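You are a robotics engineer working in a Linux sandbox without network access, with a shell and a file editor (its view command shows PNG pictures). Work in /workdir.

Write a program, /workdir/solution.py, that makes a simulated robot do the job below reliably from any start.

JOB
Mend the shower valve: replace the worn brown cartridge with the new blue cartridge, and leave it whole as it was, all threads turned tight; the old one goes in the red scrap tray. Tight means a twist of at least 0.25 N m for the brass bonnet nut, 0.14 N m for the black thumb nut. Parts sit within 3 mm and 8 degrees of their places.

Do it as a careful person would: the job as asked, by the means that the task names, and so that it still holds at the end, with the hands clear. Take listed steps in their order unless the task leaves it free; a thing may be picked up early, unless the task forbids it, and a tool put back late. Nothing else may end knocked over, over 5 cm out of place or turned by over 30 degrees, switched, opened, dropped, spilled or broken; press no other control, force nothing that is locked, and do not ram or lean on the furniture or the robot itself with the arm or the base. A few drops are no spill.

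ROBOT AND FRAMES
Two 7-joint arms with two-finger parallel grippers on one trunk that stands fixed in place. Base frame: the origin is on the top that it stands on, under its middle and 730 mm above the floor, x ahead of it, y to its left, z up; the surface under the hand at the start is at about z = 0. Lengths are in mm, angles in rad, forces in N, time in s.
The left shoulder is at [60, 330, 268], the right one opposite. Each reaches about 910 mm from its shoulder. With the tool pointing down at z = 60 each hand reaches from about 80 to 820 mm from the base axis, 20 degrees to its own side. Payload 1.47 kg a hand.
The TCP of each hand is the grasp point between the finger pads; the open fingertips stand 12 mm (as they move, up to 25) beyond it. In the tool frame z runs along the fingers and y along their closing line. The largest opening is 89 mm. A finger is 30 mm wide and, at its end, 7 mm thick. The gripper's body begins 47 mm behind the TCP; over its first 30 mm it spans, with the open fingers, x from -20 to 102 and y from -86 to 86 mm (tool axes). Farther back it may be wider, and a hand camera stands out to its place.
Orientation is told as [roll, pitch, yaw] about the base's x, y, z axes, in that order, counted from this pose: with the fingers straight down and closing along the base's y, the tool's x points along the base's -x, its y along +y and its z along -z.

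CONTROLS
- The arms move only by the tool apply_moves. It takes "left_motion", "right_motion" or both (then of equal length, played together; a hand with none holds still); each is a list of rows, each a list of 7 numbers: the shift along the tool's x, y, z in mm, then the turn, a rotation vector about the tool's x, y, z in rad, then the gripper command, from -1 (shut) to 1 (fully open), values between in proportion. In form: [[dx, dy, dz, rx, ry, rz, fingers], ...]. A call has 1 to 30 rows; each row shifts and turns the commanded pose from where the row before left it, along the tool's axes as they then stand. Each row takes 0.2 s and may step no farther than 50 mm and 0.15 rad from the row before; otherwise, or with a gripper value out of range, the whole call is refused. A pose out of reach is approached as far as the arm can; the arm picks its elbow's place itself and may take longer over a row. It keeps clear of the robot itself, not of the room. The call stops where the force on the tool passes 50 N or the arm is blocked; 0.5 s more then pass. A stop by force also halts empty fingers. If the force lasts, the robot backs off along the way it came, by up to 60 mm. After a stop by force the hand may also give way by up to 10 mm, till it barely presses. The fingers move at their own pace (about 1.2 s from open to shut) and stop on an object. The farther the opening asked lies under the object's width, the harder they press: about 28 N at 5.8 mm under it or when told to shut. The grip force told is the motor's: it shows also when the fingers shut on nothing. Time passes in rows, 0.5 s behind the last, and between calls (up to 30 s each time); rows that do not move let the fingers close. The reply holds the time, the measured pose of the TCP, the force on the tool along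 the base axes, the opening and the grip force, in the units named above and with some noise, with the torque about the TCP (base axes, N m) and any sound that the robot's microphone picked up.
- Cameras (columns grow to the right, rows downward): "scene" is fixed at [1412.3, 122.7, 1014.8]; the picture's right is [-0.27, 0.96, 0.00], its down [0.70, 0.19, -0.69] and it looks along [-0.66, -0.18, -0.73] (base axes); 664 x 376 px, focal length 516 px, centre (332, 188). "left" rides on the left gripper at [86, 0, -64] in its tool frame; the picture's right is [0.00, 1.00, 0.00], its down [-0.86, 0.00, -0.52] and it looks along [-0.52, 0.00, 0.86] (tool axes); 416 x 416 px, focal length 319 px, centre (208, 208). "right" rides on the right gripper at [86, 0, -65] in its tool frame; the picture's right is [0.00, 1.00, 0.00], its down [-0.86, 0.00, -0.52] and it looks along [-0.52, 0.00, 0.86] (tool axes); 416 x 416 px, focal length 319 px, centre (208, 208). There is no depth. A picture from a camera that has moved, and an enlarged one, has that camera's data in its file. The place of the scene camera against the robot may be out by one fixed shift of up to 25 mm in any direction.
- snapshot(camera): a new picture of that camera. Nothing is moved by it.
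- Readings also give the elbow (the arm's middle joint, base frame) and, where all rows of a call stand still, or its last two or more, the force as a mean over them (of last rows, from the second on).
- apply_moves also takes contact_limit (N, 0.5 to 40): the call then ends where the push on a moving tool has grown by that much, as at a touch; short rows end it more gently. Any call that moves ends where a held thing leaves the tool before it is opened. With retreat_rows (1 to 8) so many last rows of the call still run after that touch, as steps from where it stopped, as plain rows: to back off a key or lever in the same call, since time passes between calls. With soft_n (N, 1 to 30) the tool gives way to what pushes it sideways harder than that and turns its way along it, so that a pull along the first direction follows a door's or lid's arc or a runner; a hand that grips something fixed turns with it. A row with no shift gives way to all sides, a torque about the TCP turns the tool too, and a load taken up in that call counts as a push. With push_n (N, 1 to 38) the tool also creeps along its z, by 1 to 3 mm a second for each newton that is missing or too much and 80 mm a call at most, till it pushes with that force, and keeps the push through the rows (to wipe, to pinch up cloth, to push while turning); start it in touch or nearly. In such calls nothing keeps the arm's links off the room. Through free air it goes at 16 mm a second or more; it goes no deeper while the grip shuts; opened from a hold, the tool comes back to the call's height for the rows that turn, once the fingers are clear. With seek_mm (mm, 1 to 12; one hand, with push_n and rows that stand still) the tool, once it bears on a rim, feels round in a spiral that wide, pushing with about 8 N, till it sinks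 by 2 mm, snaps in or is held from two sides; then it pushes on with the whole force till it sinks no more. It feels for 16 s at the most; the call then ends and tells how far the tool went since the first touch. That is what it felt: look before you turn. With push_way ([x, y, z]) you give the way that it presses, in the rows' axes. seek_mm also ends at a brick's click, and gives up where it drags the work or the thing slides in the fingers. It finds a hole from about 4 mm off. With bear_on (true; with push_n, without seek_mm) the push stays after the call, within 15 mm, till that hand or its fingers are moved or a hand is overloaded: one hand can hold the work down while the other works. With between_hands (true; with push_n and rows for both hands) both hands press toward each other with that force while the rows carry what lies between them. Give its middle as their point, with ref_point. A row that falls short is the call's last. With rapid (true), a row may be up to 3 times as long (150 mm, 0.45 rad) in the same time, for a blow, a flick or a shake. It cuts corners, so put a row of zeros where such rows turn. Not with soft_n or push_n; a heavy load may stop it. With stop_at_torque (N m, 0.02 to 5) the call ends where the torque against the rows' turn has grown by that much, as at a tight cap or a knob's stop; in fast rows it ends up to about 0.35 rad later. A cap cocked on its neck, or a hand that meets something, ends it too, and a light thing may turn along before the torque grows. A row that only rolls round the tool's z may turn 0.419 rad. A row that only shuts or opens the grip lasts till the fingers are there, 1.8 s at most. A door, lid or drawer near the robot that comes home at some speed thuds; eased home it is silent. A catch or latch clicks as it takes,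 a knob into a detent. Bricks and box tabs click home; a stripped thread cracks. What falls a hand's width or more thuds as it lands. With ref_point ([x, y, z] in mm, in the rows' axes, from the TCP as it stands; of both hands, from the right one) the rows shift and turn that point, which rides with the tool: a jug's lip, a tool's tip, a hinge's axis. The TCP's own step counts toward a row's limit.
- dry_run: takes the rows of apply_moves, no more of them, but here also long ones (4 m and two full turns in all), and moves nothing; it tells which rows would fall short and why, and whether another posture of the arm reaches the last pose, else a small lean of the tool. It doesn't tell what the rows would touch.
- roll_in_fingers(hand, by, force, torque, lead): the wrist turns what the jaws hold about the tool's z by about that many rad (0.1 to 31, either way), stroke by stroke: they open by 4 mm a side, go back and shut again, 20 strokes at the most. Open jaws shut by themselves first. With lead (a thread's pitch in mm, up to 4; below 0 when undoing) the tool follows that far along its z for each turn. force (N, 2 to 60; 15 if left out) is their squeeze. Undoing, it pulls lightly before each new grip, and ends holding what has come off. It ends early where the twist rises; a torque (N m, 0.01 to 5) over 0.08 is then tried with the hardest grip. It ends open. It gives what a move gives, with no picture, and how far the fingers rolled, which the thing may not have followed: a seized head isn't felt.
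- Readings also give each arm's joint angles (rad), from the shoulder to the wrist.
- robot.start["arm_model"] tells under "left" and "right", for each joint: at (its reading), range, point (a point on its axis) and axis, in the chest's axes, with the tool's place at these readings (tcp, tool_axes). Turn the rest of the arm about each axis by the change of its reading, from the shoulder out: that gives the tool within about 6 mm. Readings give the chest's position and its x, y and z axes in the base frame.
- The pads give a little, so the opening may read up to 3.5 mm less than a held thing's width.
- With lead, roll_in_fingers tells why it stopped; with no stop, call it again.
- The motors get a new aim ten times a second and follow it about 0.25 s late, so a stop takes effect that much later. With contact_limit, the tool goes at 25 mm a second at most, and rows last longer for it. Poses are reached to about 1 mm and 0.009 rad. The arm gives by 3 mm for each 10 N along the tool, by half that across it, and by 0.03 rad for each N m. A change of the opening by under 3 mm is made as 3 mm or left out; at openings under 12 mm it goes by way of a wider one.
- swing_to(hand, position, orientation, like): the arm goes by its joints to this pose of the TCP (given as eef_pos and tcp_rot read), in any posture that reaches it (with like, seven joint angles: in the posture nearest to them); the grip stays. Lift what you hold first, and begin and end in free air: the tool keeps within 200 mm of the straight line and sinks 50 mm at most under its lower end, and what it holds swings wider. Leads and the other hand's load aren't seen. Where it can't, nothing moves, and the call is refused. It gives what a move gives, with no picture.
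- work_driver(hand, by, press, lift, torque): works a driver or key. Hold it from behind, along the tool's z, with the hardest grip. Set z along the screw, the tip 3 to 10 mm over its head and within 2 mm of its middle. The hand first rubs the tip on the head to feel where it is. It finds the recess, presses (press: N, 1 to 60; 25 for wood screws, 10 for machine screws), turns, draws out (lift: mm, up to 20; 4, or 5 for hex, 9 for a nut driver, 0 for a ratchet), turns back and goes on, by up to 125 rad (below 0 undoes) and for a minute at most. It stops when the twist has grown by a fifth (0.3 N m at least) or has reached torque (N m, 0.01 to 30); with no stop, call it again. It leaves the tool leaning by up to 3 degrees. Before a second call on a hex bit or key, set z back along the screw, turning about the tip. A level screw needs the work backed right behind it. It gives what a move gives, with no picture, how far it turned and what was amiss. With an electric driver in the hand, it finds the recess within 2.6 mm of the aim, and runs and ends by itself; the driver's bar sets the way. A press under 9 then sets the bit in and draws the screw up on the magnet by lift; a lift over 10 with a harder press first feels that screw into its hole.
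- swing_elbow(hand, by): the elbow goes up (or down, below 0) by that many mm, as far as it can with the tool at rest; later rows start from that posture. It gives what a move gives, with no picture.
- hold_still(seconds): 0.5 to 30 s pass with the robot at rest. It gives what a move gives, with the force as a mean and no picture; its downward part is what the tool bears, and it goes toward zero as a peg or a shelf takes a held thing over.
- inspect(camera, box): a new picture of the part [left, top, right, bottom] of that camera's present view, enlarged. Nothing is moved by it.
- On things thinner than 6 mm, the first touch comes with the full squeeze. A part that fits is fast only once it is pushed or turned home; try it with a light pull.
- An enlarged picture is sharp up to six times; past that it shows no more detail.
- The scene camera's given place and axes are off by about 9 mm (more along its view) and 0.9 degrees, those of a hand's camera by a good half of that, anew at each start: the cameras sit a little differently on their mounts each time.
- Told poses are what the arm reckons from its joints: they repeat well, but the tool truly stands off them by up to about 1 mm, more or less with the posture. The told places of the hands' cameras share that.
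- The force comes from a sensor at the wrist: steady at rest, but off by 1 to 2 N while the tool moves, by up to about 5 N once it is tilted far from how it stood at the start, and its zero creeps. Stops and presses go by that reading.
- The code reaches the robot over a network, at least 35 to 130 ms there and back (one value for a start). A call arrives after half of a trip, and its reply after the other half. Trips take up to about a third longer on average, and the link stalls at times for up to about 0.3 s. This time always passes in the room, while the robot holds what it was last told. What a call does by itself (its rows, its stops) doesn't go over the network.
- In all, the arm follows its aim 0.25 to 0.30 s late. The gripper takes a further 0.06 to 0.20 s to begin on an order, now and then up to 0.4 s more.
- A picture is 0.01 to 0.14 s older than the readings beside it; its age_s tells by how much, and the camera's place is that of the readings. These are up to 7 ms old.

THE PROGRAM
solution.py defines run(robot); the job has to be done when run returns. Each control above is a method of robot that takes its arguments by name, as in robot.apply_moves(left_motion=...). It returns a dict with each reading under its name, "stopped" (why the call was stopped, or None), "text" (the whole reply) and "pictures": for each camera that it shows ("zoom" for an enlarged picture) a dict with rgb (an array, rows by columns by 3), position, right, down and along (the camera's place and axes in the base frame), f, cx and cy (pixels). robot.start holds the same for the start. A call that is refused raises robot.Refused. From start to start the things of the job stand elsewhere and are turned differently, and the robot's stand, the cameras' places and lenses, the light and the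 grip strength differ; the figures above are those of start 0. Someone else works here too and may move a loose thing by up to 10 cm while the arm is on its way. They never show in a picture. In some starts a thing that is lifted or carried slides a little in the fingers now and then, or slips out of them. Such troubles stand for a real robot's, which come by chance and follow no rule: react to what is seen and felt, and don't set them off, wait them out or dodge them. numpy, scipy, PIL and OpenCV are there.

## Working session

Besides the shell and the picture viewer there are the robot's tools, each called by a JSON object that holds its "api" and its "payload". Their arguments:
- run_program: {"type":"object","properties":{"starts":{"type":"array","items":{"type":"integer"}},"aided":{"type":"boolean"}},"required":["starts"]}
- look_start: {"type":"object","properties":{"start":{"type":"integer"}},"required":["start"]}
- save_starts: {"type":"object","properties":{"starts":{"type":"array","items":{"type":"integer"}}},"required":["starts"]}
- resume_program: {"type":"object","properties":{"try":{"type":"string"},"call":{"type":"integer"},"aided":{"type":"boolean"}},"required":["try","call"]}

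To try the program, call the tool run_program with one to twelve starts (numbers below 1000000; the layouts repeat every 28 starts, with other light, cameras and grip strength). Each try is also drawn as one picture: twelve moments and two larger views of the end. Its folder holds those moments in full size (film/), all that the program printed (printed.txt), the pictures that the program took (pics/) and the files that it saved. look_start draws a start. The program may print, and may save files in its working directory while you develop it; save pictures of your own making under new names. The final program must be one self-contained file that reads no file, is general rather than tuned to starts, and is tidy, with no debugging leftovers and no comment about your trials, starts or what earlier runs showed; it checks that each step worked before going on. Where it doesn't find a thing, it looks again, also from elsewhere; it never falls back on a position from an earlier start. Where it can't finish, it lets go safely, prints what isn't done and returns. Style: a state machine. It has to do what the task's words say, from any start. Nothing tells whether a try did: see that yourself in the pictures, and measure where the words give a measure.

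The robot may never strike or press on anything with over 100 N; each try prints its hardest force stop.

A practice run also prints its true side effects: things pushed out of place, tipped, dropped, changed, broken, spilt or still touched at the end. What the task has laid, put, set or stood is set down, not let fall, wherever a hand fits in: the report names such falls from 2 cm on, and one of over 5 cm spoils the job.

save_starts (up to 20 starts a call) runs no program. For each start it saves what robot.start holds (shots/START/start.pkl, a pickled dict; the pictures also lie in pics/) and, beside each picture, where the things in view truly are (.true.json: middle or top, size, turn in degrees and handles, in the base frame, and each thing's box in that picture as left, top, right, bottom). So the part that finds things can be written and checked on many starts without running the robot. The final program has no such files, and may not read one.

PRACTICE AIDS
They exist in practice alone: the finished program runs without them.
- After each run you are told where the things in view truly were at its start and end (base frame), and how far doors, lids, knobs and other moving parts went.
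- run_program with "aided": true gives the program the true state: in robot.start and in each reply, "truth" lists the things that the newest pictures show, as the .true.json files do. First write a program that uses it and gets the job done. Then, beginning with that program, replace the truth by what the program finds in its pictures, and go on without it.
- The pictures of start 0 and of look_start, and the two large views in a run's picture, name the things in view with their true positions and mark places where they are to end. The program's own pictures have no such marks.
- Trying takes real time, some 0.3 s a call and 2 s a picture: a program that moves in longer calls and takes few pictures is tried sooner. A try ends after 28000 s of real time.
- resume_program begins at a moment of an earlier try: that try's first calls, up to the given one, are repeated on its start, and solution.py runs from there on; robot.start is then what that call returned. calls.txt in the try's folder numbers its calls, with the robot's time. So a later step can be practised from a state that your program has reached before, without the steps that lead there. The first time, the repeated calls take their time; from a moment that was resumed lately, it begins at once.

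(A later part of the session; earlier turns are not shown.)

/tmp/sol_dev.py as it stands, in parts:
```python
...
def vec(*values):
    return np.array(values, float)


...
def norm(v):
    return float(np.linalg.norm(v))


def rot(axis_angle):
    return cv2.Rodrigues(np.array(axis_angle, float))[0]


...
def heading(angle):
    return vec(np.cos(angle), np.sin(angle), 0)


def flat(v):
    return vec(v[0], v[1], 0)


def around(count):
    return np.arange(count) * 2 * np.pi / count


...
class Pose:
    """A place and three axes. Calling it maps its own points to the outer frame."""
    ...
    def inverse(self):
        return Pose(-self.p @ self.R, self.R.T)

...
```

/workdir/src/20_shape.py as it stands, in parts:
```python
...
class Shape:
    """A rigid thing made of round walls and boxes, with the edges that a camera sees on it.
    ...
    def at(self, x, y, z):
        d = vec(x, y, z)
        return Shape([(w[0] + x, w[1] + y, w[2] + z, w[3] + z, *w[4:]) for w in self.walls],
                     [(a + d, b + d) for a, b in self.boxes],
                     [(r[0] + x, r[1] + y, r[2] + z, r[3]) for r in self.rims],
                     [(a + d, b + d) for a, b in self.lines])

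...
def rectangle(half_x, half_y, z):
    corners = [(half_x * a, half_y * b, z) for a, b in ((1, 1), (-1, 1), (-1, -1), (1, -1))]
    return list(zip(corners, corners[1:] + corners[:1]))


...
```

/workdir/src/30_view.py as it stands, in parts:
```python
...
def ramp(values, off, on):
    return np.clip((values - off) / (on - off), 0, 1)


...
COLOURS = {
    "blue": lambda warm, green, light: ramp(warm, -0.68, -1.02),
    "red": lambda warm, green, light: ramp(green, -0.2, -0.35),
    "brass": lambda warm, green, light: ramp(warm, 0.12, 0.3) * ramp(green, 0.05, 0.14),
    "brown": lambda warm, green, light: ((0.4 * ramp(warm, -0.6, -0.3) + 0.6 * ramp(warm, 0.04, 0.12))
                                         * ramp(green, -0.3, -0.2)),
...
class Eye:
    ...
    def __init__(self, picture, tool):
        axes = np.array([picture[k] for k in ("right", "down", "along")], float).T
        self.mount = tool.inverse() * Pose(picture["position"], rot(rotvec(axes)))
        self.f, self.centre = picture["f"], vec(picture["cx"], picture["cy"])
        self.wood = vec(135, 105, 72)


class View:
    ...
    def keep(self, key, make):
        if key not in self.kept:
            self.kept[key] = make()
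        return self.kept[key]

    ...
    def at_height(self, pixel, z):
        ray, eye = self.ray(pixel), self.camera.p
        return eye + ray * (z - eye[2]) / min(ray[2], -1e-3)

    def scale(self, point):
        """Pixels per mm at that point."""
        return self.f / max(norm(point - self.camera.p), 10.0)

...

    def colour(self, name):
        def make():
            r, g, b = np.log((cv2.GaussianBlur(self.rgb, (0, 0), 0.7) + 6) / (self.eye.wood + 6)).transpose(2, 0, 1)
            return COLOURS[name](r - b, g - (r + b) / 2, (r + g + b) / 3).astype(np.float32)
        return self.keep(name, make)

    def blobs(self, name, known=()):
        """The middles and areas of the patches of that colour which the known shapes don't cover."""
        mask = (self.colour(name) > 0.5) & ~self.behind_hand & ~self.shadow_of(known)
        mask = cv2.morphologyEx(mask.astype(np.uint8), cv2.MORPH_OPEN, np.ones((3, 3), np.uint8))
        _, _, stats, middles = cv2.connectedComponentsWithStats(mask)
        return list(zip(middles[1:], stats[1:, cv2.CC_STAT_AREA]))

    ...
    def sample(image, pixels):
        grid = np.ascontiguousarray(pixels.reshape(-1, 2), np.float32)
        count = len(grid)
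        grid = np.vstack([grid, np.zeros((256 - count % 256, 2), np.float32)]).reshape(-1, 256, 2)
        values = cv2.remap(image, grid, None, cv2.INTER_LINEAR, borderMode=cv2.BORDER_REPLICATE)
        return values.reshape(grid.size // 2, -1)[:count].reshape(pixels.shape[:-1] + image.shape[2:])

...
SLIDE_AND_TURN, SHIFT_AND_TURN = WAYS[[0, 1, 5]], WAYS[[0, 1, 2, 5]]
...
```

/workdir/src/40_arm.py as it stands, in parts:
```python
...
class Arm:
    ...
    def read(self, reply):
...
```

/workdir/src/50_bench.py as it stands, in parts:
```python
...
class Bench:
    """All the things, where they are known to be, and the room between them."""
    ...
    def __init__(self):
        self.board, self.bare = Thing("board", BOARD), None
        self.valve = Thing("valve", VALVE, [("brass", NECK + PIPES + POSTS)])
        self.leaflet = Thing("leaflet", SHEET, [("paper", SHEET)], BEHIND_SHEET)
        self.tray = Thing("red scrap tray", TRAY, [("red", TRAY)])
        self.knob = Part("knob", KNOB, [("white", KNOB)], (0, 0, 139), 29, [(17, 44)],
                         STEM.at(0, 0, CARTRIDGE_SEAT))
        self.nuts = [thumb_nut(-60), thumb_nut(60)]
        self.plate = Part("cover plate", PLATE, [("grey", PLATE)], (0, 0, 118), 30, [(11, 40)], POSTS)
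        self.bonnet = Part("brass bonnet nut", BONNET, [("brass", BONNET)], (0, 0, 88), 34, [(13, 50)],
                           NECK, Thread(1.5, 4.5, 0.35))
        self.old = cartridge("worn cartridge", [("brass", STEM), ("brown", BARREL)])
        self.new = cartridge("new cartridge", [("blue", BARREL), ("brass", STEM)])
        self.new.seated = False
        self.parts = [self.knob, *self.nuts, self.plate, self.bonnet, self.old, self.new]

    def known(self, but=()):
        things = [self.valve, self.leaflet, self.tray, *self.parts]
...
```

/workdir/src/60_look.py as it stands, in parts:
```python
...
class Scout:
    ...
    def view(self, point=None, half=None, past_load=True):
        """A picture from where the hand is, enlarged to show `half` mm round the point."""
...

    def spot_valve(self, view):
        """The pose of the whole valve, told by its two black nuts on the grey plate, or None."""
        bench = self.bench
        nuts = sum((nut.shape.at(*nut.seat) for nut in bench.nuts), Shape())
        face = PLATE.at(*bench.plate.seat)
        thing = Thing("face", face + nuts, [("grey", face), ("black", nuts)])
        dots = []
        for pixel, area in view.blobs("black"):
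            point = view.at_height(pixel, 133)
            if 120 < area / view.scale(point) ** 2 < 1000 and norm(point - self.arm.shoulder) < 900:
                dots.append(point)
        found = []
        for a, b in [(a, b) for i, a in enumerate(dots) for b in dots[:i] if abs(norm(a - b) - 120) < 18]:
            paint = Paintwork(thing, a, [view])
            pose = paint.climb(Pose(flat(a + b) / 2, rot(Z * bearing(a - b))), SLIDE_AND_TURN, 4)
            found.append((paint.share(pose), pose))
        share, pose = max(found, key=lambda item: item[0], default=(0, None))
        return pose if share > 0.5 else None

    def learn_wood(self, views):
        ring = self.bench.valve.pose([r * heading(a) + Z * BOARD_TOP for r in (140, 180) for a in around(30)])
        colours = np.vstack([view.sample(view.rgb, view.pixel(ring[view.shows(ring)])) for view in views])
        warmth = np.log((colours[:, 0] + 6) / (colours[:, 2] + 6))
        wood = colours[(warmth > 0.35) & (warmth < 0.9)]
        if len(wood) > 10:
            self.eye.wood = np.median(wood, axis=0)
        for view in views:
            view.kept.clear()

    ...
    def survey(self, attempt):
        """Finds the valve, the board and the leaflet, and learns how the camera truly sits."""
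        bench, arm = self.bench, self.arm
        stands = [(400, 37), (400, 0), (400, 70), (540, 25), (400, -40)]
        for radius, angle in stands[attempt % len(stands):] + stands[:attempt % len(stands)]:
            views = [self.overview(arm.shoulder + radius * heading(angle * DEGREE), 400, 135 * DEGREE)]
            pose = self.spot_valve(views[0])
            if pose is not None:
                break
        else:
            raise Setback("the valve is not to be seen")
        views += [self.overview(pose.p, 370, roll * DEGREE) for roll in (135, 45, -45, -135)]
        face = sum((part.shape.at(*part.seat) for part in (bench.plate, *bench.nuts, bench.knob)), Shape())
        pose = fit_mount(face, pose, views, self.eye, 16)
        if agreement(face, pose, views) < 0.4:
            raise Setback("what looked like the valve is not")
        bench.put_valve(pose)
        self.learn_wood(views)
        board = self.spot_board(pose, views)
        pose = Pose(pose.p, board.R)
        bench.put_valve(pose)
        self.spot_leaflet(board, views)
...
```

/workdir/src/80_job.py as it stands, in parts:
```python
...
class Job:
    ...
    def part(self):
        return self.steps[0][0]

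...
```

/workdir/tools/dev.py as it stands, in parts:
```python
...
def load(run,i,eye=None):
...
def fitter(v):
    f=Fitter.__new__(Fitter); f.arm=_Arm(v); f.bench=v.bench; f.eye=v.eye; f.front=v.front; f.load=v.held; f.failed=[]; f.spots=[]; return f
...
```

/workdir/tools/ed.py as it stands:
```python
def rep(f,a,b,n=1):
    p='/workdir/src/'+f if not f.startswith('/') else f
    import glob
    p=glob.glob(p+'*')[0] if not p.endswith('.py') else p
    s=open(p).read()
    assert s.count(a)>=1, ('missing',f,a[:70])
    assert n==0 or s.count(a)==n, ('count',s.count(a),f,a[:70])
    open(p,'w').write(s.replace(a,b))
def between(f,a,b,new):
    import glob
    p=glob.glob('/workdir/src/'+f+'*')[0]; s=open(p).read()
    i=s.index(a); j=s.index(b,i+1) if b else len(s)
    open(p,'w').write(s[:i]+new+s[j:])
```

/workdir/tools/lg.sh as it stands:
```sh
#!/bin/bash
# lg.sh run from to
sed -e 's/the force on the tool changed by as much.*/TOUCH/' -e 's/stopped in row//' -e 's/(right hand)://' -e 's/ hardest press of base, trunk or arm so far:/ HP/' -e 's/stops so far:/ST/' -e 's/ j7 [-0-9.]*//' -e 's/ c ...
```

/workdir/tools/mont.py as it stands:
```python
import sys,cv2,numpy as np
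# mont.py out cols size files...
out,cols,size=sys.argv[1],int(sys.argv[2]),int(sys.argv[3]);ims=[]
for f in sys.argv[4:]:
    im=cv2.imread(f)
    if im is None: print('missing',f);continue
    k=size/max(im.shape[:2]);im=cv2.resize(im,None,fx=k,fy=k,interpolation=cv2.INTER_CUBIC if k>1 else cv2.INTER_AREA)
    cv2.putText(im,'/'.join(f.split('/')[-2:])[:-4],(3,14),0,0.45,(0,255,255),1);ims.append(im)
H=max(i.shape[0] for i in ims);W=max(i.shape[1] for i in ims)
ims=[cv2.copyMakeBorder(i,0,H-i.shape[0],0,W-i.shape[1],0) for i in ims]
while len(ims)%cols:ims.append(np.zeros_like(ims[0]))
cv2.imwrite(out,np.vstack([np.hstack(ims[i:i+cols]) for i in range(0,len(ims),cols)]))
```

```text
                                                                                                    

END calls 26 t 49.1 wall 67 cpu 5

start 10: the program ran to its end; ended at 48 s after 27 calls; force stops 0; side effects: none; picture: runs/022_start10/film.png
truly, at the start (base frame, mm): new blue cartridge middle [622.0, 161.0, 33.0], turned -130.0 degrees; white shower knob middle [594.0, -106.0, 155.0], turned 45.0 degrees; nickel cover plate middle [594.0, -106.0, 127.0], turned 45.0 degrees; black thumb nut middle [552.0, -148.0, 128.0], turned 45.0 degrees; black thumb nut middle [636.0, -64.0, 128.0], turned 45.0 degrees; red scrap tray top [884.0, 28.0, 16.0], turned 45.0 degrees; leaflet middle [394.0, 90.0, 133.0], turned 46.0 degrees; shower valve middle [594.0, -106.0, 74.0], turned 45.0 degrees; shower valve board middle [629.0, -141.0, 12.0], turned 45.0 degrees
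truly, at the end (base frame, mm): new blue cartridge middle [622.0, 161.0, 33.0], turned -130.0 degrees; white shower knob middle [594.0, -106.0, 155.0], turned 45.0 degrees; nickel cover plate middle [594.0, -106.0, 127.0], turned 45.0 degrees; black thumb nut middle [552.0, -148.0, 128.0], turned 45.0 degrees; black thumb nut middle [636.0, -64.0, 128.0], turned 45.0 degrees; red scrap tray top [884.0, 28.0, 16.0], turned 45.0 degrees; leaflet middle [394.0, 90.0, 133.0], turned 46.0 degrees; shower valve middle [594.0, -106.0, 74.0], turned 45.0 degrees; shower valve board middle [629.0, -141.0, 12.0], turned 45.0 degrees; red scrap tray middle [884.0, 28.0, 27.0], turned 45.0 degrees; radio tuning knob middle [56.0, 760.0, 206.0], turned to 0.0 degrees (shut 0.0, open 270.0); light bulb middle [-14.0, 622.0, 202.0], turned 135.0 degrees
truly, parts that move: radio tuning knob turns from 0 (shut) to 270 (open) degrees: 0 at the start, 0 to 0 on the way, 0 at the end
02
  recognise new cartridge [635.59 144.78  24.33] -> P[651.62 130.95  11.64] tilt62.9@135 yaw30.0 cpu1.6
  examine new cartridge v0 [368.47 231.27] -> P[651.62 130.95  11.64] tilt62.9@135 yaw30.0 cpu1.7
== take_off [knob] call 27 t48 wall68
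                                                                                                    
                                                                                                    
                                                                                                    
                                                                                                    
                                                                                                    
                                                                                                    
                                                                                                    
                                                                                                    
                                                                                                    
                                                                                                    
                                                                                                    
                                                                                                    
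                                                                                                    
                                                                                                    
                                                                                                    
                                                                                                    
                                                                                                    
                                                                                                    
                                                                                                    
                                                                                                    
                                                                                                    
                                                                                                    

END calls 27 t 48.1 wall 68 cpu 5

start 11: the program ran to its end; ended at 50 s after 28 calls; force stops 0; side effects: none; picture: runs/022_start11/film.png
truly, at the start (base frame, mm): new blue cartridge middle [566.0, 63.0, 60.0], turned -51.0 degrees; white shower knob middle [523.0, -106.0, 155.0], turned 45.0 degrees; nickel cover plate middle [523.0, -106.0, 127.0], turned 45.0 degrees; black thumb nut middle [481.0, -148.0, 128.0], turned 45.0 degrees; black thumb nut middle [566.0, -64.0, 128.0], turned 45.0 degrees; red scrap tray top [813.0, 28.0, 16.0], turned 45.0 degrees; leaflet middle [349.0, 71.0, 133.0], turned 47.0 degrees; shower valve middle [523.0, -106.0, 74.0], turned 45.0 degrees; shower valve board middle [559.0, -141.0, 12.0], turned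 45.0 degrees
truly, at the end (base frame, mm): new blue cartridge middle [566.0, 63.0, 60.0], turned -51.0 degrees; white shower knob middle [523.0, -106.0, 155.0], turned 45.0 degrees; nickel cover plate middle [523.0, -106.0, 127.0], turned 45.0 degrees; black thumb nut middle [481.0, -148.0, 128.0], turned 45.0 degrees; black thumb nut middle [566.0, -64.0, 128.0], turned 45.0 degrees; red scrap tray top [813.0, 28.0, 16.0], turned 45.0 degrees; leaflet middle [349.0, 71.0, 133.0], turned 47.0 degrees; shower valve middle [523.0, -106.0, 74.0], turned 45.0 degrees; shower valve board middle [559.0, -141.0, 12.0], turned 45.0 degrees; red scrap tray middle [813.0, 28.0, 27.0], turned 45.0 degrees
.206
  recognise new cartridge [566.29  63.42  39.23] -> P[566.83  62.14  13.44] tilt0.0@-86 yaw41.0 cpu1.9
  examine new cartridge v0 [322.13 200.62] -> P[566.83  62.14  13.44] tilt0.0@-86 yaw41.0 cpu2.0
== take_off [knob] call 28 t50 wall62
                                                                                                    
                                                                                                    
                                                                                                    
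                                                                                                    
                                                                                                    
                                                                                                    
                                                                                                    
                                                                                                    
                                                                                                    
                                                                                                    
                                                                                                    
                                                                                                    
                                                                                                    
                                                                                                    
                                                                                                    
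                                                                                                    
                                                                                                    
                                                                                                    
                                                                                                    
                                                                                                    
                                                                                                    
                                                                                                    

END calls 28 t 50.1 wall 62 cpu 5

start 12: the program ran to its end; ended at 47 s after 25 calls; force stops 0; side effects: none; picture: runs/022_start12/film.png
truly, at the start (base frame, mm): new blue cartridge middle [583.0, 45.0, 60.0], turned 25.0 degrees; white shower knob middle [523.0, -106.0, 155.0], turned 45.0 degrees; nickel cover plate middle [523.0, -106.0, 127.0], turned 45.0 degrees; black thumb nut middle [481.0, -148.0, 128.0], turned 45.0 degrees; black thumb nut middle [566.0, -64.0, 128.0], turned 45.0 degrees; red scrap tray top [813.0, 28.0, 16.0], turned 45.0 degrees; leaflet middle [328.0, 91.0, 133.0], turned 44.0 degrees; shower valve middle [523.0, -106.0, 74.0], turned 45.0 degrees; shower valve board middle [559.0, -141.0, 12.0], turned 45.0 degrees
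truly, at the end (base frame, mm): new blue cartridge middle [583.0, 45.0, 60.0], turned 25.0 degrees; white shower knob middle [523.0, -106.0, 155.0], turned 45.0 degrees; nickel cover plate middle [523.0, -106.0, 127.0], turned 45.0 degrees; black thumb nut middle [481.0, -148.0, 128.0], turned 45.0 degrees; black thumb nut middle [566.0, -64.0, 128.0], turned 45.0 degrees; red scrap tray top [813.0, 28.0, 16.0], turned 45.0 degrees; shower valve middle [523.0, -106.0, 74.0], turned 45.0 degrees; leaflet middle [328.0, 91.0, 133.0], turned 44.0 degrees; shower valve board middle [559.0, -141.0, 12.0], turned 45.0 degrees; red scrap tray middle [813.0, 28.0, 27.0], turned 45.0 degrees

  recognise new cartridge [584.14  48.23  37.66] -> P[582.63  45.63  12.82] tilt0.0@-167 yaw-15.9 cpu1.5
  examine new cartridge v0 [310.33 213.66] -> P[582.63  45.63  12.82] tilt0.0@-167 yaw-15.9 cpu1.6
== take_off [knob] call 25 t47 wall63
                                                                                                    
                                                                                                    
                                                                                                    
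                                                                                                    
                                                                                                    
                                                                                                    
                                                                                                    
                                                                                                    
                                                                                                    
                                                                                                    
                                                                                                    
                                                                                                    
                                                                                                    
                                                                                                    
                                                                                                    
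                                                                                                    
                                                                                                    
                                                                                                    
                                                                                                    
                                                                                                    
                                                                                                    
                                                                                                    

END calls 25 t 46.8 wall 63 cpu 5

start 13: the program ran to its end; ended at 43 s after 24 calls; force stops 0; side effects: none; picture: runs/022_start13/film.png
truly, at the start (base frame, mm): new blue cartridge middle [561.0, 228.0, 41.0], turned -30.0 degrees; white shower knob middle [523.0, -35.0, 155.0], turned 45.0 degrees; nickel cover plate middle [523.0, -35.0, 127.0], turned 45.0 degrees; black thumb nut middle [481.0, -78.0, 128.0], turned 45.0 degrees; black thumb nut middle [566.0, 7.0, 128.0], turned 45.0 degrees; red scrap tray top [813.0, 99.0, 16.0], turned 45.0 degrees; leaflet middle [345.0, 149.0, 133.0], turned 45.0 degrees; shower valve middle [523.0, -35.0, 74.0], turned 45.0 degrees
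truly, at the end (base frame, mm): new blue cartridge middle [561.0, 228.0, 41.0], turned -30.0 degrees; white shower knob middle [523.0, -35.0, 155.0], turned 45.0 degrees; nickel cover plate middle [523.0, -35.0, 127.0], turned 45.0 degrees; black thumb nut middle [481.0, -78.0, 128.0], turned 45.0 degrees; black thumb nut middle [566.0, 7.0, 128.0], turned 45.0 degrees; red scrap tray top [813.0, 99.0, 16.0], turned 45.0 degrees; leaflet middle [345.0, 149.0, 133.0], turned 45.0 degrees; shower valve middle [523.0, -35.0, 74.0], turned 45.0 degrees; red scrap tray middle [813.0, 99.0, 27.0], turned 45.0 degrees; shower valve board middle [559.0, -71.0, 12.0], turned 45.0 degrees
47
  recognise new cartridge [573.22 203.4   30.94] -> P[585.75 203.1    9.84] tilt48.8@135 yaw18.4 cpu1.5
  examine new cartridge v0 [408.64 190.18] -> P[585.75 203.1    9.84] tilt48.8@135 yaw18.4 cpu1.6
== take_off [knob] call 24 t43 wall62
                                                                                                    
                                                                                                    
                                                                                                    
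                                                                                                    
                                                                                                    
                                                                                                    
                                                                                                    
                                                                                                    
                                                                                                    
                                                                                                    
                                                                                                    
                                                                                                    
                                                                                                    
                                                                                                    
                                                                                                    
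                                                                                                    
                                                                                                    
                                                                                                    
                                                                                                    
                                                                                                    
                                                                                                    
                                                                                                    

END calls 24 t 43.0 wall 62 cpu 4

start 14: the program ran to its end; ended at 46 s after 27 calls; force stops 0; side effects: none; picture: runs/022_start14/film.png
truly, at the start (base frame, mm): new blue cartridge middle [523.0, 33.0, 60.0], turned 147.0 degrees; white shower knob middle [523.0, -106.0, 155.0], turned 45.0 degrees; brass bonnet nut middle [523.0, -106.0, 101.0], turned 45.0 degrees; nickel cover plate middle [523.0, -106.0, 127.0], turned 45.0 degrees; black thumb nut middle [481.0, -148.0, 128.0], turned 45.0 degrees; black thumb nut middle [566.0, -64.0, 128.0], turned 45.0 degrees; red scrap tray top [813.0, 28.0, 16.0], turned 45.0 degrees; leaflet middle [340.0, 77.0, 133.0], turned 45.0 degrees; shower valve middle [523.0, -106.0, 74.0], turned 45.0 degrees; shower valve board middle [559.0, -141.0, 12.0], turned 45.0 degrees
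truly, at the end (base frame, mm): new blue cartridge middle [523.0, 33.0, 60.0], turned 147.0 degrees; white shower knob middle [523.0, -106.0, 155.0], turned 45.0 degrees; brass bonnet nut middle [523.0, -106.0, 101.0], turned 45.0 degrees; nickel cover plate middle [523.0, -106.0, 127.0], turned 45.0 degrees; black thumb nut middle [481.0, -148.0, 128.0], turned 45.0 degrees; black thumb nut middle [566.0, -64.0, 128.0], turned 45.0 degrees; red scrap tray top [813.0, 28.0, 16.0], turned 45.0 degrees; leaflet middle [340.0, 77.0, 133.0], turned 45.0 degrees; shower valve middle [523.0, -106.0, 74.0], turned 45.0 degrees; shower valve board middle [559.0, -141.0, 12.0], turned 45.0 degrees; red scrap tray middle [813.0, 28.0, 27.0], turned 45.0 degrees
.199
  recognise new cartridge [522.17  32.76  40.09] -> P[522.73  32.86  12.1 ] tilt0.0@-51 yaw37.6 cpu1.6
  examine new cartridge v0 [303.51 182.93] -> P[522.73  32.86  12.1 ] tilt0.0@-51 yaw37.6 cpu1.7
== take_off [knob] call 27 t46 wall62
                                                                                                    
                                                                                                    
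                                                                                                    
                                                                                                    
                                                                                                    
                                                                                                    
                                                                                                    
                                                                                                    
                                                                                                    
                                                                                                    
                                                                                                    
                                                                                                    
                                                                                                    
                                                                                                    
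                                                                                                    
                                                                                                    
                                                                                                    
                                                                                                    
                                                                                                    
                                                                                                    
                                                                                                    
                                                                                                    

END calls 27 t 45.9 wall 62 cpu 5

start 15: the program ran to its end; ended at 47 s after 25 calls; force stops 0; side effects: none; picture: runs/022_start15/film.png
truly, at the start (base frame, mm): new blue cartridge middle [561.0, 97.0, 60.0], turned -95.0 degrees; white shower knob middle [523.0, -106.0, 155.0], turned 45.0 degrees; nickel cover plate middle [523.0, -106.0, 127.0], turned 45.0 degrees; black thumb nut middle [481.0, -148.0, 128.0], turned 45.0 degrees; black thumb nut middle [566.0, -64.0, 128.0], turned 45.0 degrees; red scrap tray top [813.0, 28.0, 16.0], turned 45.0 degrees; leaflet middle [340.0, 77.0, 133.0], turned 45.0 degrees; shower valve middle [523.0, -106.0, 74.0], turned 45.0 degrees; shower valve board middle [559.0, -141.0, 12.0], turned 45.0 degrees
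truly, at the end (base frame, mm): new blue cartridge middle [561.0, 97.0, 60.0], turned -95.0 degrees; white shower knob middle [523.0, -106.0, 155.0], turned 45.0 degrees; nickel cover plate middle [523.0, -106.0, 127.0], turned 45.0 degrees; black thumb nut middle [481.0, -148.0, 128.0], turned 45.0 degrees; black thumb nut middle [566.0, -64.0, 128.0], turned 45.0 degrees; red scrap tray top [813.0, 28.0, 16.0], turned 45.0 degrees; leaflet middle [340.0, 77.0, 133.0], turned 45.0 degrees; shower valve middle [523.0, -106.0, 74.0], turned 45.0 degrees; shower valve board middle [559.0, -141.0, 12.0], turned 45.0 degrees; red scrap tray middle [813.0, 28.0, 27.0], turned 45.0 degrees
.1
  recognise new cartridge [562.01  98.63  37.12] -> P[560.73  96.8   13.29] tilt0.0@-19 yaw-23.6 cpu1.7
  examine new cartridge v0 [346.41 198.54] -> P[560.73  96.8   13.29] tilt0.0@-19 yaw-23.6 cpu1.9
== take_off [knob] call 25 t47 wall60
                                                                                                    
                                                                                                    
                                                                                                    
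                                                                                                    
                                                                                                    
                                                                                                    
                                                                                                    
                                                                                                    
                                                                                                    
                                                                                                    
                                                                                                    
                                                                                                    
                                                                                                    
                                                                                                    
                                                                                                    
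                                                                                                    
                                                                                                    
                                                                                                    
                                                                                                    
                                                                                                    
                                                                                                    
                                                                                                    

END calls 25 t 46.6 wall 60 cpu 5
```

```bash
cd /workdir && for s in 3 6; do tools/lg.sh 022_start$s "== survey" | grep -v "^ #" | head -24; done; grep -h "mount\|fit (v" runs/022_start{1,2,7,9,10,11,12,13,14,15}/printed.txt | cut -c1-110; python tools/mont.py out/b.png 5 250 runs/022_start3/v00[0-9].png runs/022_start6/v00[0-9].png
```

```text
== survey [knob] call 2 t5 wall6
 spot_valve v0 -> None
 spot_valve v1 -> None
 spot_valve v2 -> P[136.58 151.87 0. ] yaw-19.0
 mount P[138.69 150.82 0. ] yaw-20.7 [ 89.15 21.9 -68.18] 0.21
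survey, knob: what looked like the valve is not
== back_off [knob] call 16 t23 wall36
== survey [knob] call 18 t27 wall41
 spot_valve v7 -> None
 spot_valve v8 -> P[784.28 6.42 0. ] yaw43.6
survey, knob: the arm did not get where it was sent
== back_off [knob] call 25 t43 wall59
== survey [knob] call 27 t46 wall62
 spot_valve v9 -> P[180.05 180.01 0. ] yaw107.3
 mount P[180.98 177.84 0. ] yaw106.5 [100.32 41.47 -74.14] 0.20
survey, knob: what looked like the valve is not
== back_off [knob] call 40 t62 wall80
== survey [knob] call 42 t66 wall84
 spot_valve v14 -> None
 spot_valve v15 -> None
 spot_valve v16 -> None
 spot_valve v17 -> None
 spot_valve v18 -> P[191.5 195.48 0. ] yaw110.9
 mount P[191.23 193.65 0. ] yaw112.9 [124.75 46.34 -65.54] 0.21
== survey [knob] call 2 t5 wall6
 spot_valve v0 -> P[361.54 55.84 0. ] yaw-66.4
 mount P[363.02 55.11 0. ] yaw-69.4 [101.48 -5.54 -64.8 ] 0.20
survey, knob: what looked like the valve is not
== back_off [knob] call 16 t28 wall37
== survey [knob] call 18 t32 wall41
 spot_valve v5 -> None
 lean 399.5:0
 spot_valve v6 -> None
 spot_valve v7 -> None
 spot_valve v8 -> None
 spot_valve v9 -> P[361.21 48.06 0. ] yaw-56.2
 mount P[365.75 47.07 0. ] yaw-63.5 [ 91.23 -1.34 -72.3 ] 0.22
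survey, knob: what looked like the valve is not
== back_off [knob] call 41 t66 wall82
== survey [knob] call 43 t70 wall86
 spot_valve v14 -> None
 spot_valve v15 -> None
 spot_valve v16 -> None
 spot_valve v17 -> P[357.54 47.59 0. ] yaw-74.2
 mount P[361.48 49.96 0. ] yaw-76.3 [103.49 5.31 -70.92] 0.22
survey, knob: what looked like the valve is not
== back_off [knob] call 66 t104 wall129
== survey [knob] call 68 t108 wall134
    mount P[ 522.53 -105.12    0.  ] tilt0.0@0 yaw-134.8 [ 85.69   2.95 -56.44] 0.76
    fit (v1 v2 v3 v4) (P[ 522.03 -104.61    0.  ] tilt0.0@0 yaw45.2 0.46)
    fit (v0 v1 v2 v3) (P[392.05  16.67   6.3 ] tilt59.8@-46 yaw44.4 0.90)
    mount P[ 522.69 -105.44    0.  ] tilt0.0@0 yaw45.1 [ 84.98   3.27 -57.35] 0.74
    mount P[ 522.97 -106.31    0.  ] tilt0.0@0 yaw45.1 [ 82.35  -2.78 -60.76] 0.81
    fit (v1 v2 v3 v4) (P[ 520.8  -108.04    0.  ] tilt0.0@0 yaw45.1 0.55)
    fit (v0 v1 v2 v3) (P[410.47   9.74   5.36] tilt59.9@-45 yaw45.3 0.91)
    mount P[ 523.03 -106.27    0.  ] tilt0.0@0 yaw45.2 [ 83.07  -2.17 -60.72] 0.80
    mount P[ 523.37 -104.83    0.  ] tilt0.0@0 yaw45.1 [ 84.45   5.76 -64.47] 0.74
    fit (v1 v2 v3 v4) (P[ 524.07 -103.53    0.  ] tilt0.0@0 yaw45.1 0.57)
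    fit (v0 v1 v2 v3) (P[407.98   9.74   4.98] tilt60.4@-45 yaw45.1 0.93)
    mount P[ 523.27 -104.81    0.  ] tilt0.0@0 yaw45.1 [ 83.89   5.45 -64.98] 0.74
    mount P[ 593.51 -105.77    0.  ] tilt0.0@0 yaw45.0 [ 85.77  -1.31 -62.85] 0.80
    fit (v1 v2 v3 v4) (P[ 591.25 -106.39    0.  ] tilt0.0@0 yaw45.0 0.47)
    fit (v0 v1 v2 v3) (P[445.07  34.72   5.15] tilt59.8@-49 yaw40.6 0.85)
    mount P[ 593.63 -105.84    0.  ] tilt0.0@0 yaw45.0 [ 86.72  -1.53 -62.53] 0.78
    mount P[ 594.07 -105.83    0.  ] tilt0.0@0 yaw44.9 [ 90.39   2.33 -59.12] 0.78
    fit (v1 v2 v3 v4) (P[ 594.62 -105.65    0.  ] tilt0.0@0 yaw44.9 0.67)
    fit (v0 v1 v2 v3) (P[462.87  23.46   4.95] tilt60.2@-44 yaw45.6 0.96)
    mount P[ 594.12 -105.82    0.  ] tilt0.0@0 yaw45.0 [ 90.48   2.29 -59.03] 0.77
    mount P[ 523.27 -106.32    0.  ] tilt0.0@0 yaw44.9 [ 89.66  -6.47 -63.45] 0.80
    fit (v1 v2 v3 v4) (P[ 523.61 -105.74    0.  ] tilt0.0@0 yaw44.9 0.67)
    fit (v0 v1 v2 v3) (P[419.87   5.13   6.26] tilt59.9@-43 yaw46.9 0.92)
    mount P[ 523.57 -106.61    0.  ] tilt0.0@0 yaw44.8 [ 88.97  -6.36 -63.66] 0.77
    mount P[ 523.33 -105.74    0.  ] tilt0.0@0 yaw45.0 [ 85.6    3.87 -66.89] 0.76
    fit (v1 v2 v3 v4) (P[ 524.02 -105.29    0.  ] tilt0.0@0 yaw45.0 0.62)
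    fit (v0 v1 v2 v3) (P[395.04  22.62   4.53] tilt60.5@-46 yaw44.3 0.98)
    mount P[ 523.31 -105.79    0.  ] tilt0.0@0 yaw45.0 [ 85.44   3.84 -66.9 ] 0.76
    mount P[523.51 -35.7    0.  ] tilt0.0@0 yaw45.0 [ 84.08  -1.98 -66.92] 0.79
    fit (v1 v2 v3 v4) (P[523.48 -35.78   0.  ] tilt0.0@0 yaw45.0 0.55)
    fit (v0 v1 v2 v3) (P[414.25  81.09   5.3 ] tilt59.9@-45 yaw45.4 0.90)
    mount P[523.44 -35.58   0.  ] tilt0.0@0 yaw45.2 [ 84.17  -2.26 -67.43] 0.77
    mount P[ 523.1  -106.26    0.  ] tilt0.0@0 yaw45.0 [ 86.81  -0.01 -65.42] 0.81
    fit (v1 v2 v3 v4) (P[ 521.44 -107.57    0.  ] tilt0.0@0 yaw45.0 0.46)
    fit (v0 v1 v2 v3) (P[404.15   4.06   4.76] tilt56.7@-45 yaw45.0 0.77)
    mount P[ 523.16 -106.36    0.  ] tilt0.0@0 yaw44.9 [ 87.97  -0.12 -65.31] 0.78
    mount P[ 523.32 -106.29    0.  ] tilt0.0@0 yaw44.9 [ 84.26  -0.98 -63.48] 0.81
    fit (v1 v2 v3 v4) (P[ 522.75 -106.69    0.  ] tilt0.0@0 yaw44.9 0.64)
    fit (v0 v1 v2 v3) (P[409.02   8.57   5.63] tilt59.9@-45 yaw44.9 0.92)
    mount P[ 523.48 -106.05    0.  ] tilt0.0@0 yaw45.0 [ 84.21  -0.98 -63.64] 0.78
```

View /workdir/out/b.png

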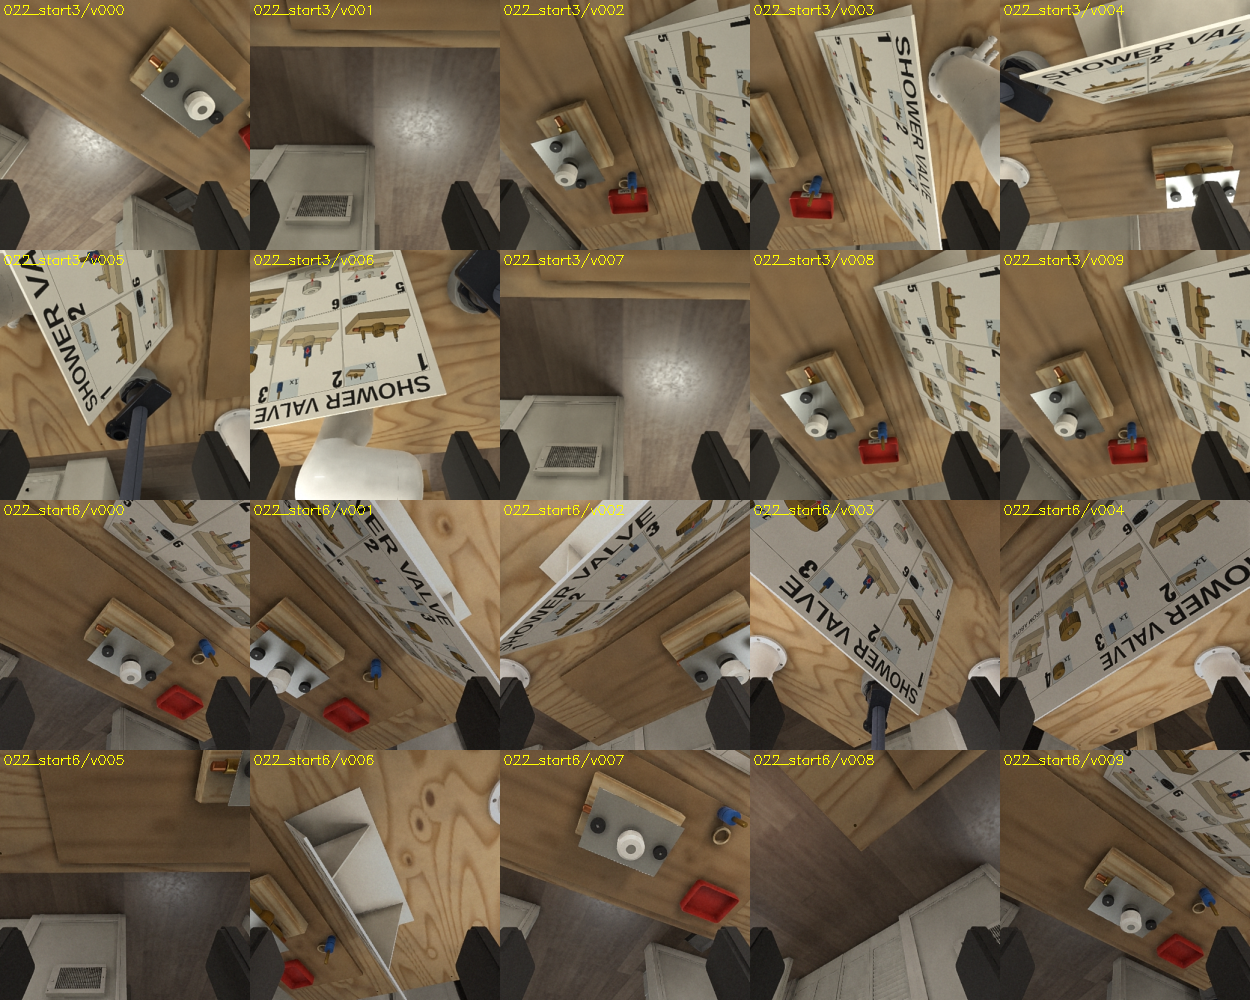

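```bash
cd /workdir && python - <<'E'
exec(open('/workdir/tools/ed.py').read())
between('60','    def spot_valve','    def learn_wood','''    def spot_valve(self, view):
        """The whole valve's pose, or None: dark nuts on a colourless plate with wood all round it."""
        rims = rectangle(1, 1, 0)
        frame = np.vstack([np.linspace(a, b, 5, endpoint=False) for a, b in rims])
        on_plate, off_plate = frame * (72, 45, 0) + 121 * Z, frame * (92, 67, 0) + 121 * Z
        nuts, knob = vec((60, 7, 135), (-60, 7, 135), (60, -7, 135), (-60, -7, 135)), frame * (10, 10, 0) + 172 * Z
        starts = []
        for pixel, area in view.blobs("dark"):
            point = view.at_height(pixel, 133)
            if 100 < area / view.scale(point) ** 2 < 1100 and norm(point - self.arm.shoulder) < 850:
                starts += [Pose(flat(point) + 60 * heading(yaw), rot(Z * yaw)) for yaw in around(36)]

        def likeness(pose):
            return sum(view.sample(view.colour(name), view.pixel(pose(points))).mean() * weight
                       for name, points, weight in (("grey", on_plate, 1), ("grey", off_plate, -1),
                                                    ("dark", nuts, 0.7), ("white", knob, 0.3)))

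        pose, agreed = best_fit(self.bench.face, sorted(starts, key=likeness, reverse=True)[:8], [view],
                                SLIDE_AND_TURN, 8, 0.6)
        return pose if agreed > 0.45 else None

''')
rep('60','''        face = sum((part.shape.at(*part.seat) for part in (bench.plate, *bench.nuts, bench.knob)), Shape())
''','')
rep('60','''        bench, arm = self.bench, self.arm
        stands = [(400, 37), (400, 0), (400, 70), (540, 25), (400, -40)]
''','''        bench, arm, face = self.bench, self.arm, self.bench.face
        self.eye.mount = self.eye.told_mount
        stands = [(400, 37), (540, 30), (440, 55), (400, 0), (400, -40)]
''')
rep('30','self.mount = tool.inverse()','self.mount = self.told_mount = tool.inverse()')
rep('50','''        self.parts = [self.knob, *self.nuts, self.plate, self.bonnet, self.old, self.new]
''','''        self.parts = [self.knob, *self.nuts, self.plate, self.bonnet, self.old, self.new]
        self.face = sum((part.shape.at(*part.seat) for part in (self.plate, *self.nuts, self.knob)), Shape())
''')
between('30','    def colour(self, name)','    def blobs','''    def colour(self, name):
        """How surely each pixel has that colour. "dark" is much darker than what lies round it."""
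        def make():
            r, g, b = np.log((cv2.GaussianBlur(self.rgb, (0, 0), 0.7) + 6) / (self.eye.wood + 6)).transpose(2, 0, 1)
            light = ((r + g + b) / 3).astype(np.float32)
            if name == "dark":
                return ramp(cv2.morphologyEx(light, cv2.MORPH_BLACKHAT, np.ones((41, 41), np.uint8)), 0.35, 0.75)
            return COLOURS[name](r - b, g - (r + b) / 2, light).astype(np.float32)
        return self.keep(name, make)

''')
E
cd tools; cat > t1.py <<'E'
exec(open('dev.py').read())
import os
_bf=best_fit
def best_fit(*a):
    global A
    r=_bf(*a); A=r[1]; return r
for d in sorted(glob.glob('/workdir/runs/02[012]_*')):
    run=os.path.basename(d); v0=load(run,0); out=[]
    T=[t for t in (v0.truth or []) if t['name']=='shower valve']
    for i in range(10 if run in('022_start3','022_start6') else 5):
        v=load(run,i,v0.eye); T=T or [t for t in v.truth if t['name']=='shower valve']
        f=fitter(v); f.bench=Bench(); t=time.time(); p=f.spot_valve(v)
        out.append(f'{A:.2f}'+('' if p is None else f'({norm(p.p[:2]-T[0]["centre"][:2]):.0f})'))
    print(run,*out,f'{time.time()-t:.1f}s')
E
python t1.py
```

```text
020_start4 0.69(3) 0.58(5) 0.57(4) 0.57(3) 0.59(4) 1.1s
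020_start8 0.73(8) 0.72(6) 0.72(6) 0.75(5) 0.68(5) 0.2s
021_start0 0.72(6) 0.68(6) 0.70(8) 0.71(6) 0.69(6) 0.2s
021_start4 0.69(4) 0.57(4) 0.56(4) 0.60(4) 0.58(4) 1.0s
021_start5 0.62(7) 0.41 0.43 0.43 0.43 1.1s
021_start8 0.73(9) 0.72(6) 0.72(5) 0.75(5) 0.68(5) 0.2s
022_start1 0.49(6) 0.46(3) 0.43 0.45(5) 0.43 0.9s
022_start10 0.81(5) 0.64(4) 0.62(4) 0.65(4) 0.66(4) 0.2s
022_start11 0.78(2) 0.76(2) 0.79(3) 0.81(3) 0.82(3) 0.2s
022_start12 0.78(2) 0.68(2) 0.70(2) 0.72(2) 0.75(2) 0.2s
022_start13 0.72(7) 0.62(6) 0.64(6) 0.58(6) 0.66(6) 0.2s
022_start14 0.80(1) 0.77(1) 0.78(2) 0.80(2) 0.77(1) 0.2s
022_start15 0.78(2) 0.76(1) 0.81(1) 0.82(0) 0.82(0) 0.2s
022_start2 0.78(2) 0.70(4) 0.74(4) 0.73(4) 0.74(5) 0.2s
022_start3 0.47(5) 0.45 0.65(14) 0.28 0.61(13) 0.28 0.33 0.43 0.66(14) 0.65(14) 0.2s
022_start6 0.50(5) 0.47(13) 0.42 0.34 0.29 0.44 0.30 0.38 0.46(755) 0.49(4) 0.8s
022_start7 0.78(5) 0.72(4) 0.77(6) 0.76(6) 0.71(5) 0.2s
022_start9 0.81(4) 0.75(4) 0.80(4) 0.82(3) 0.79(3) 0.2s
```

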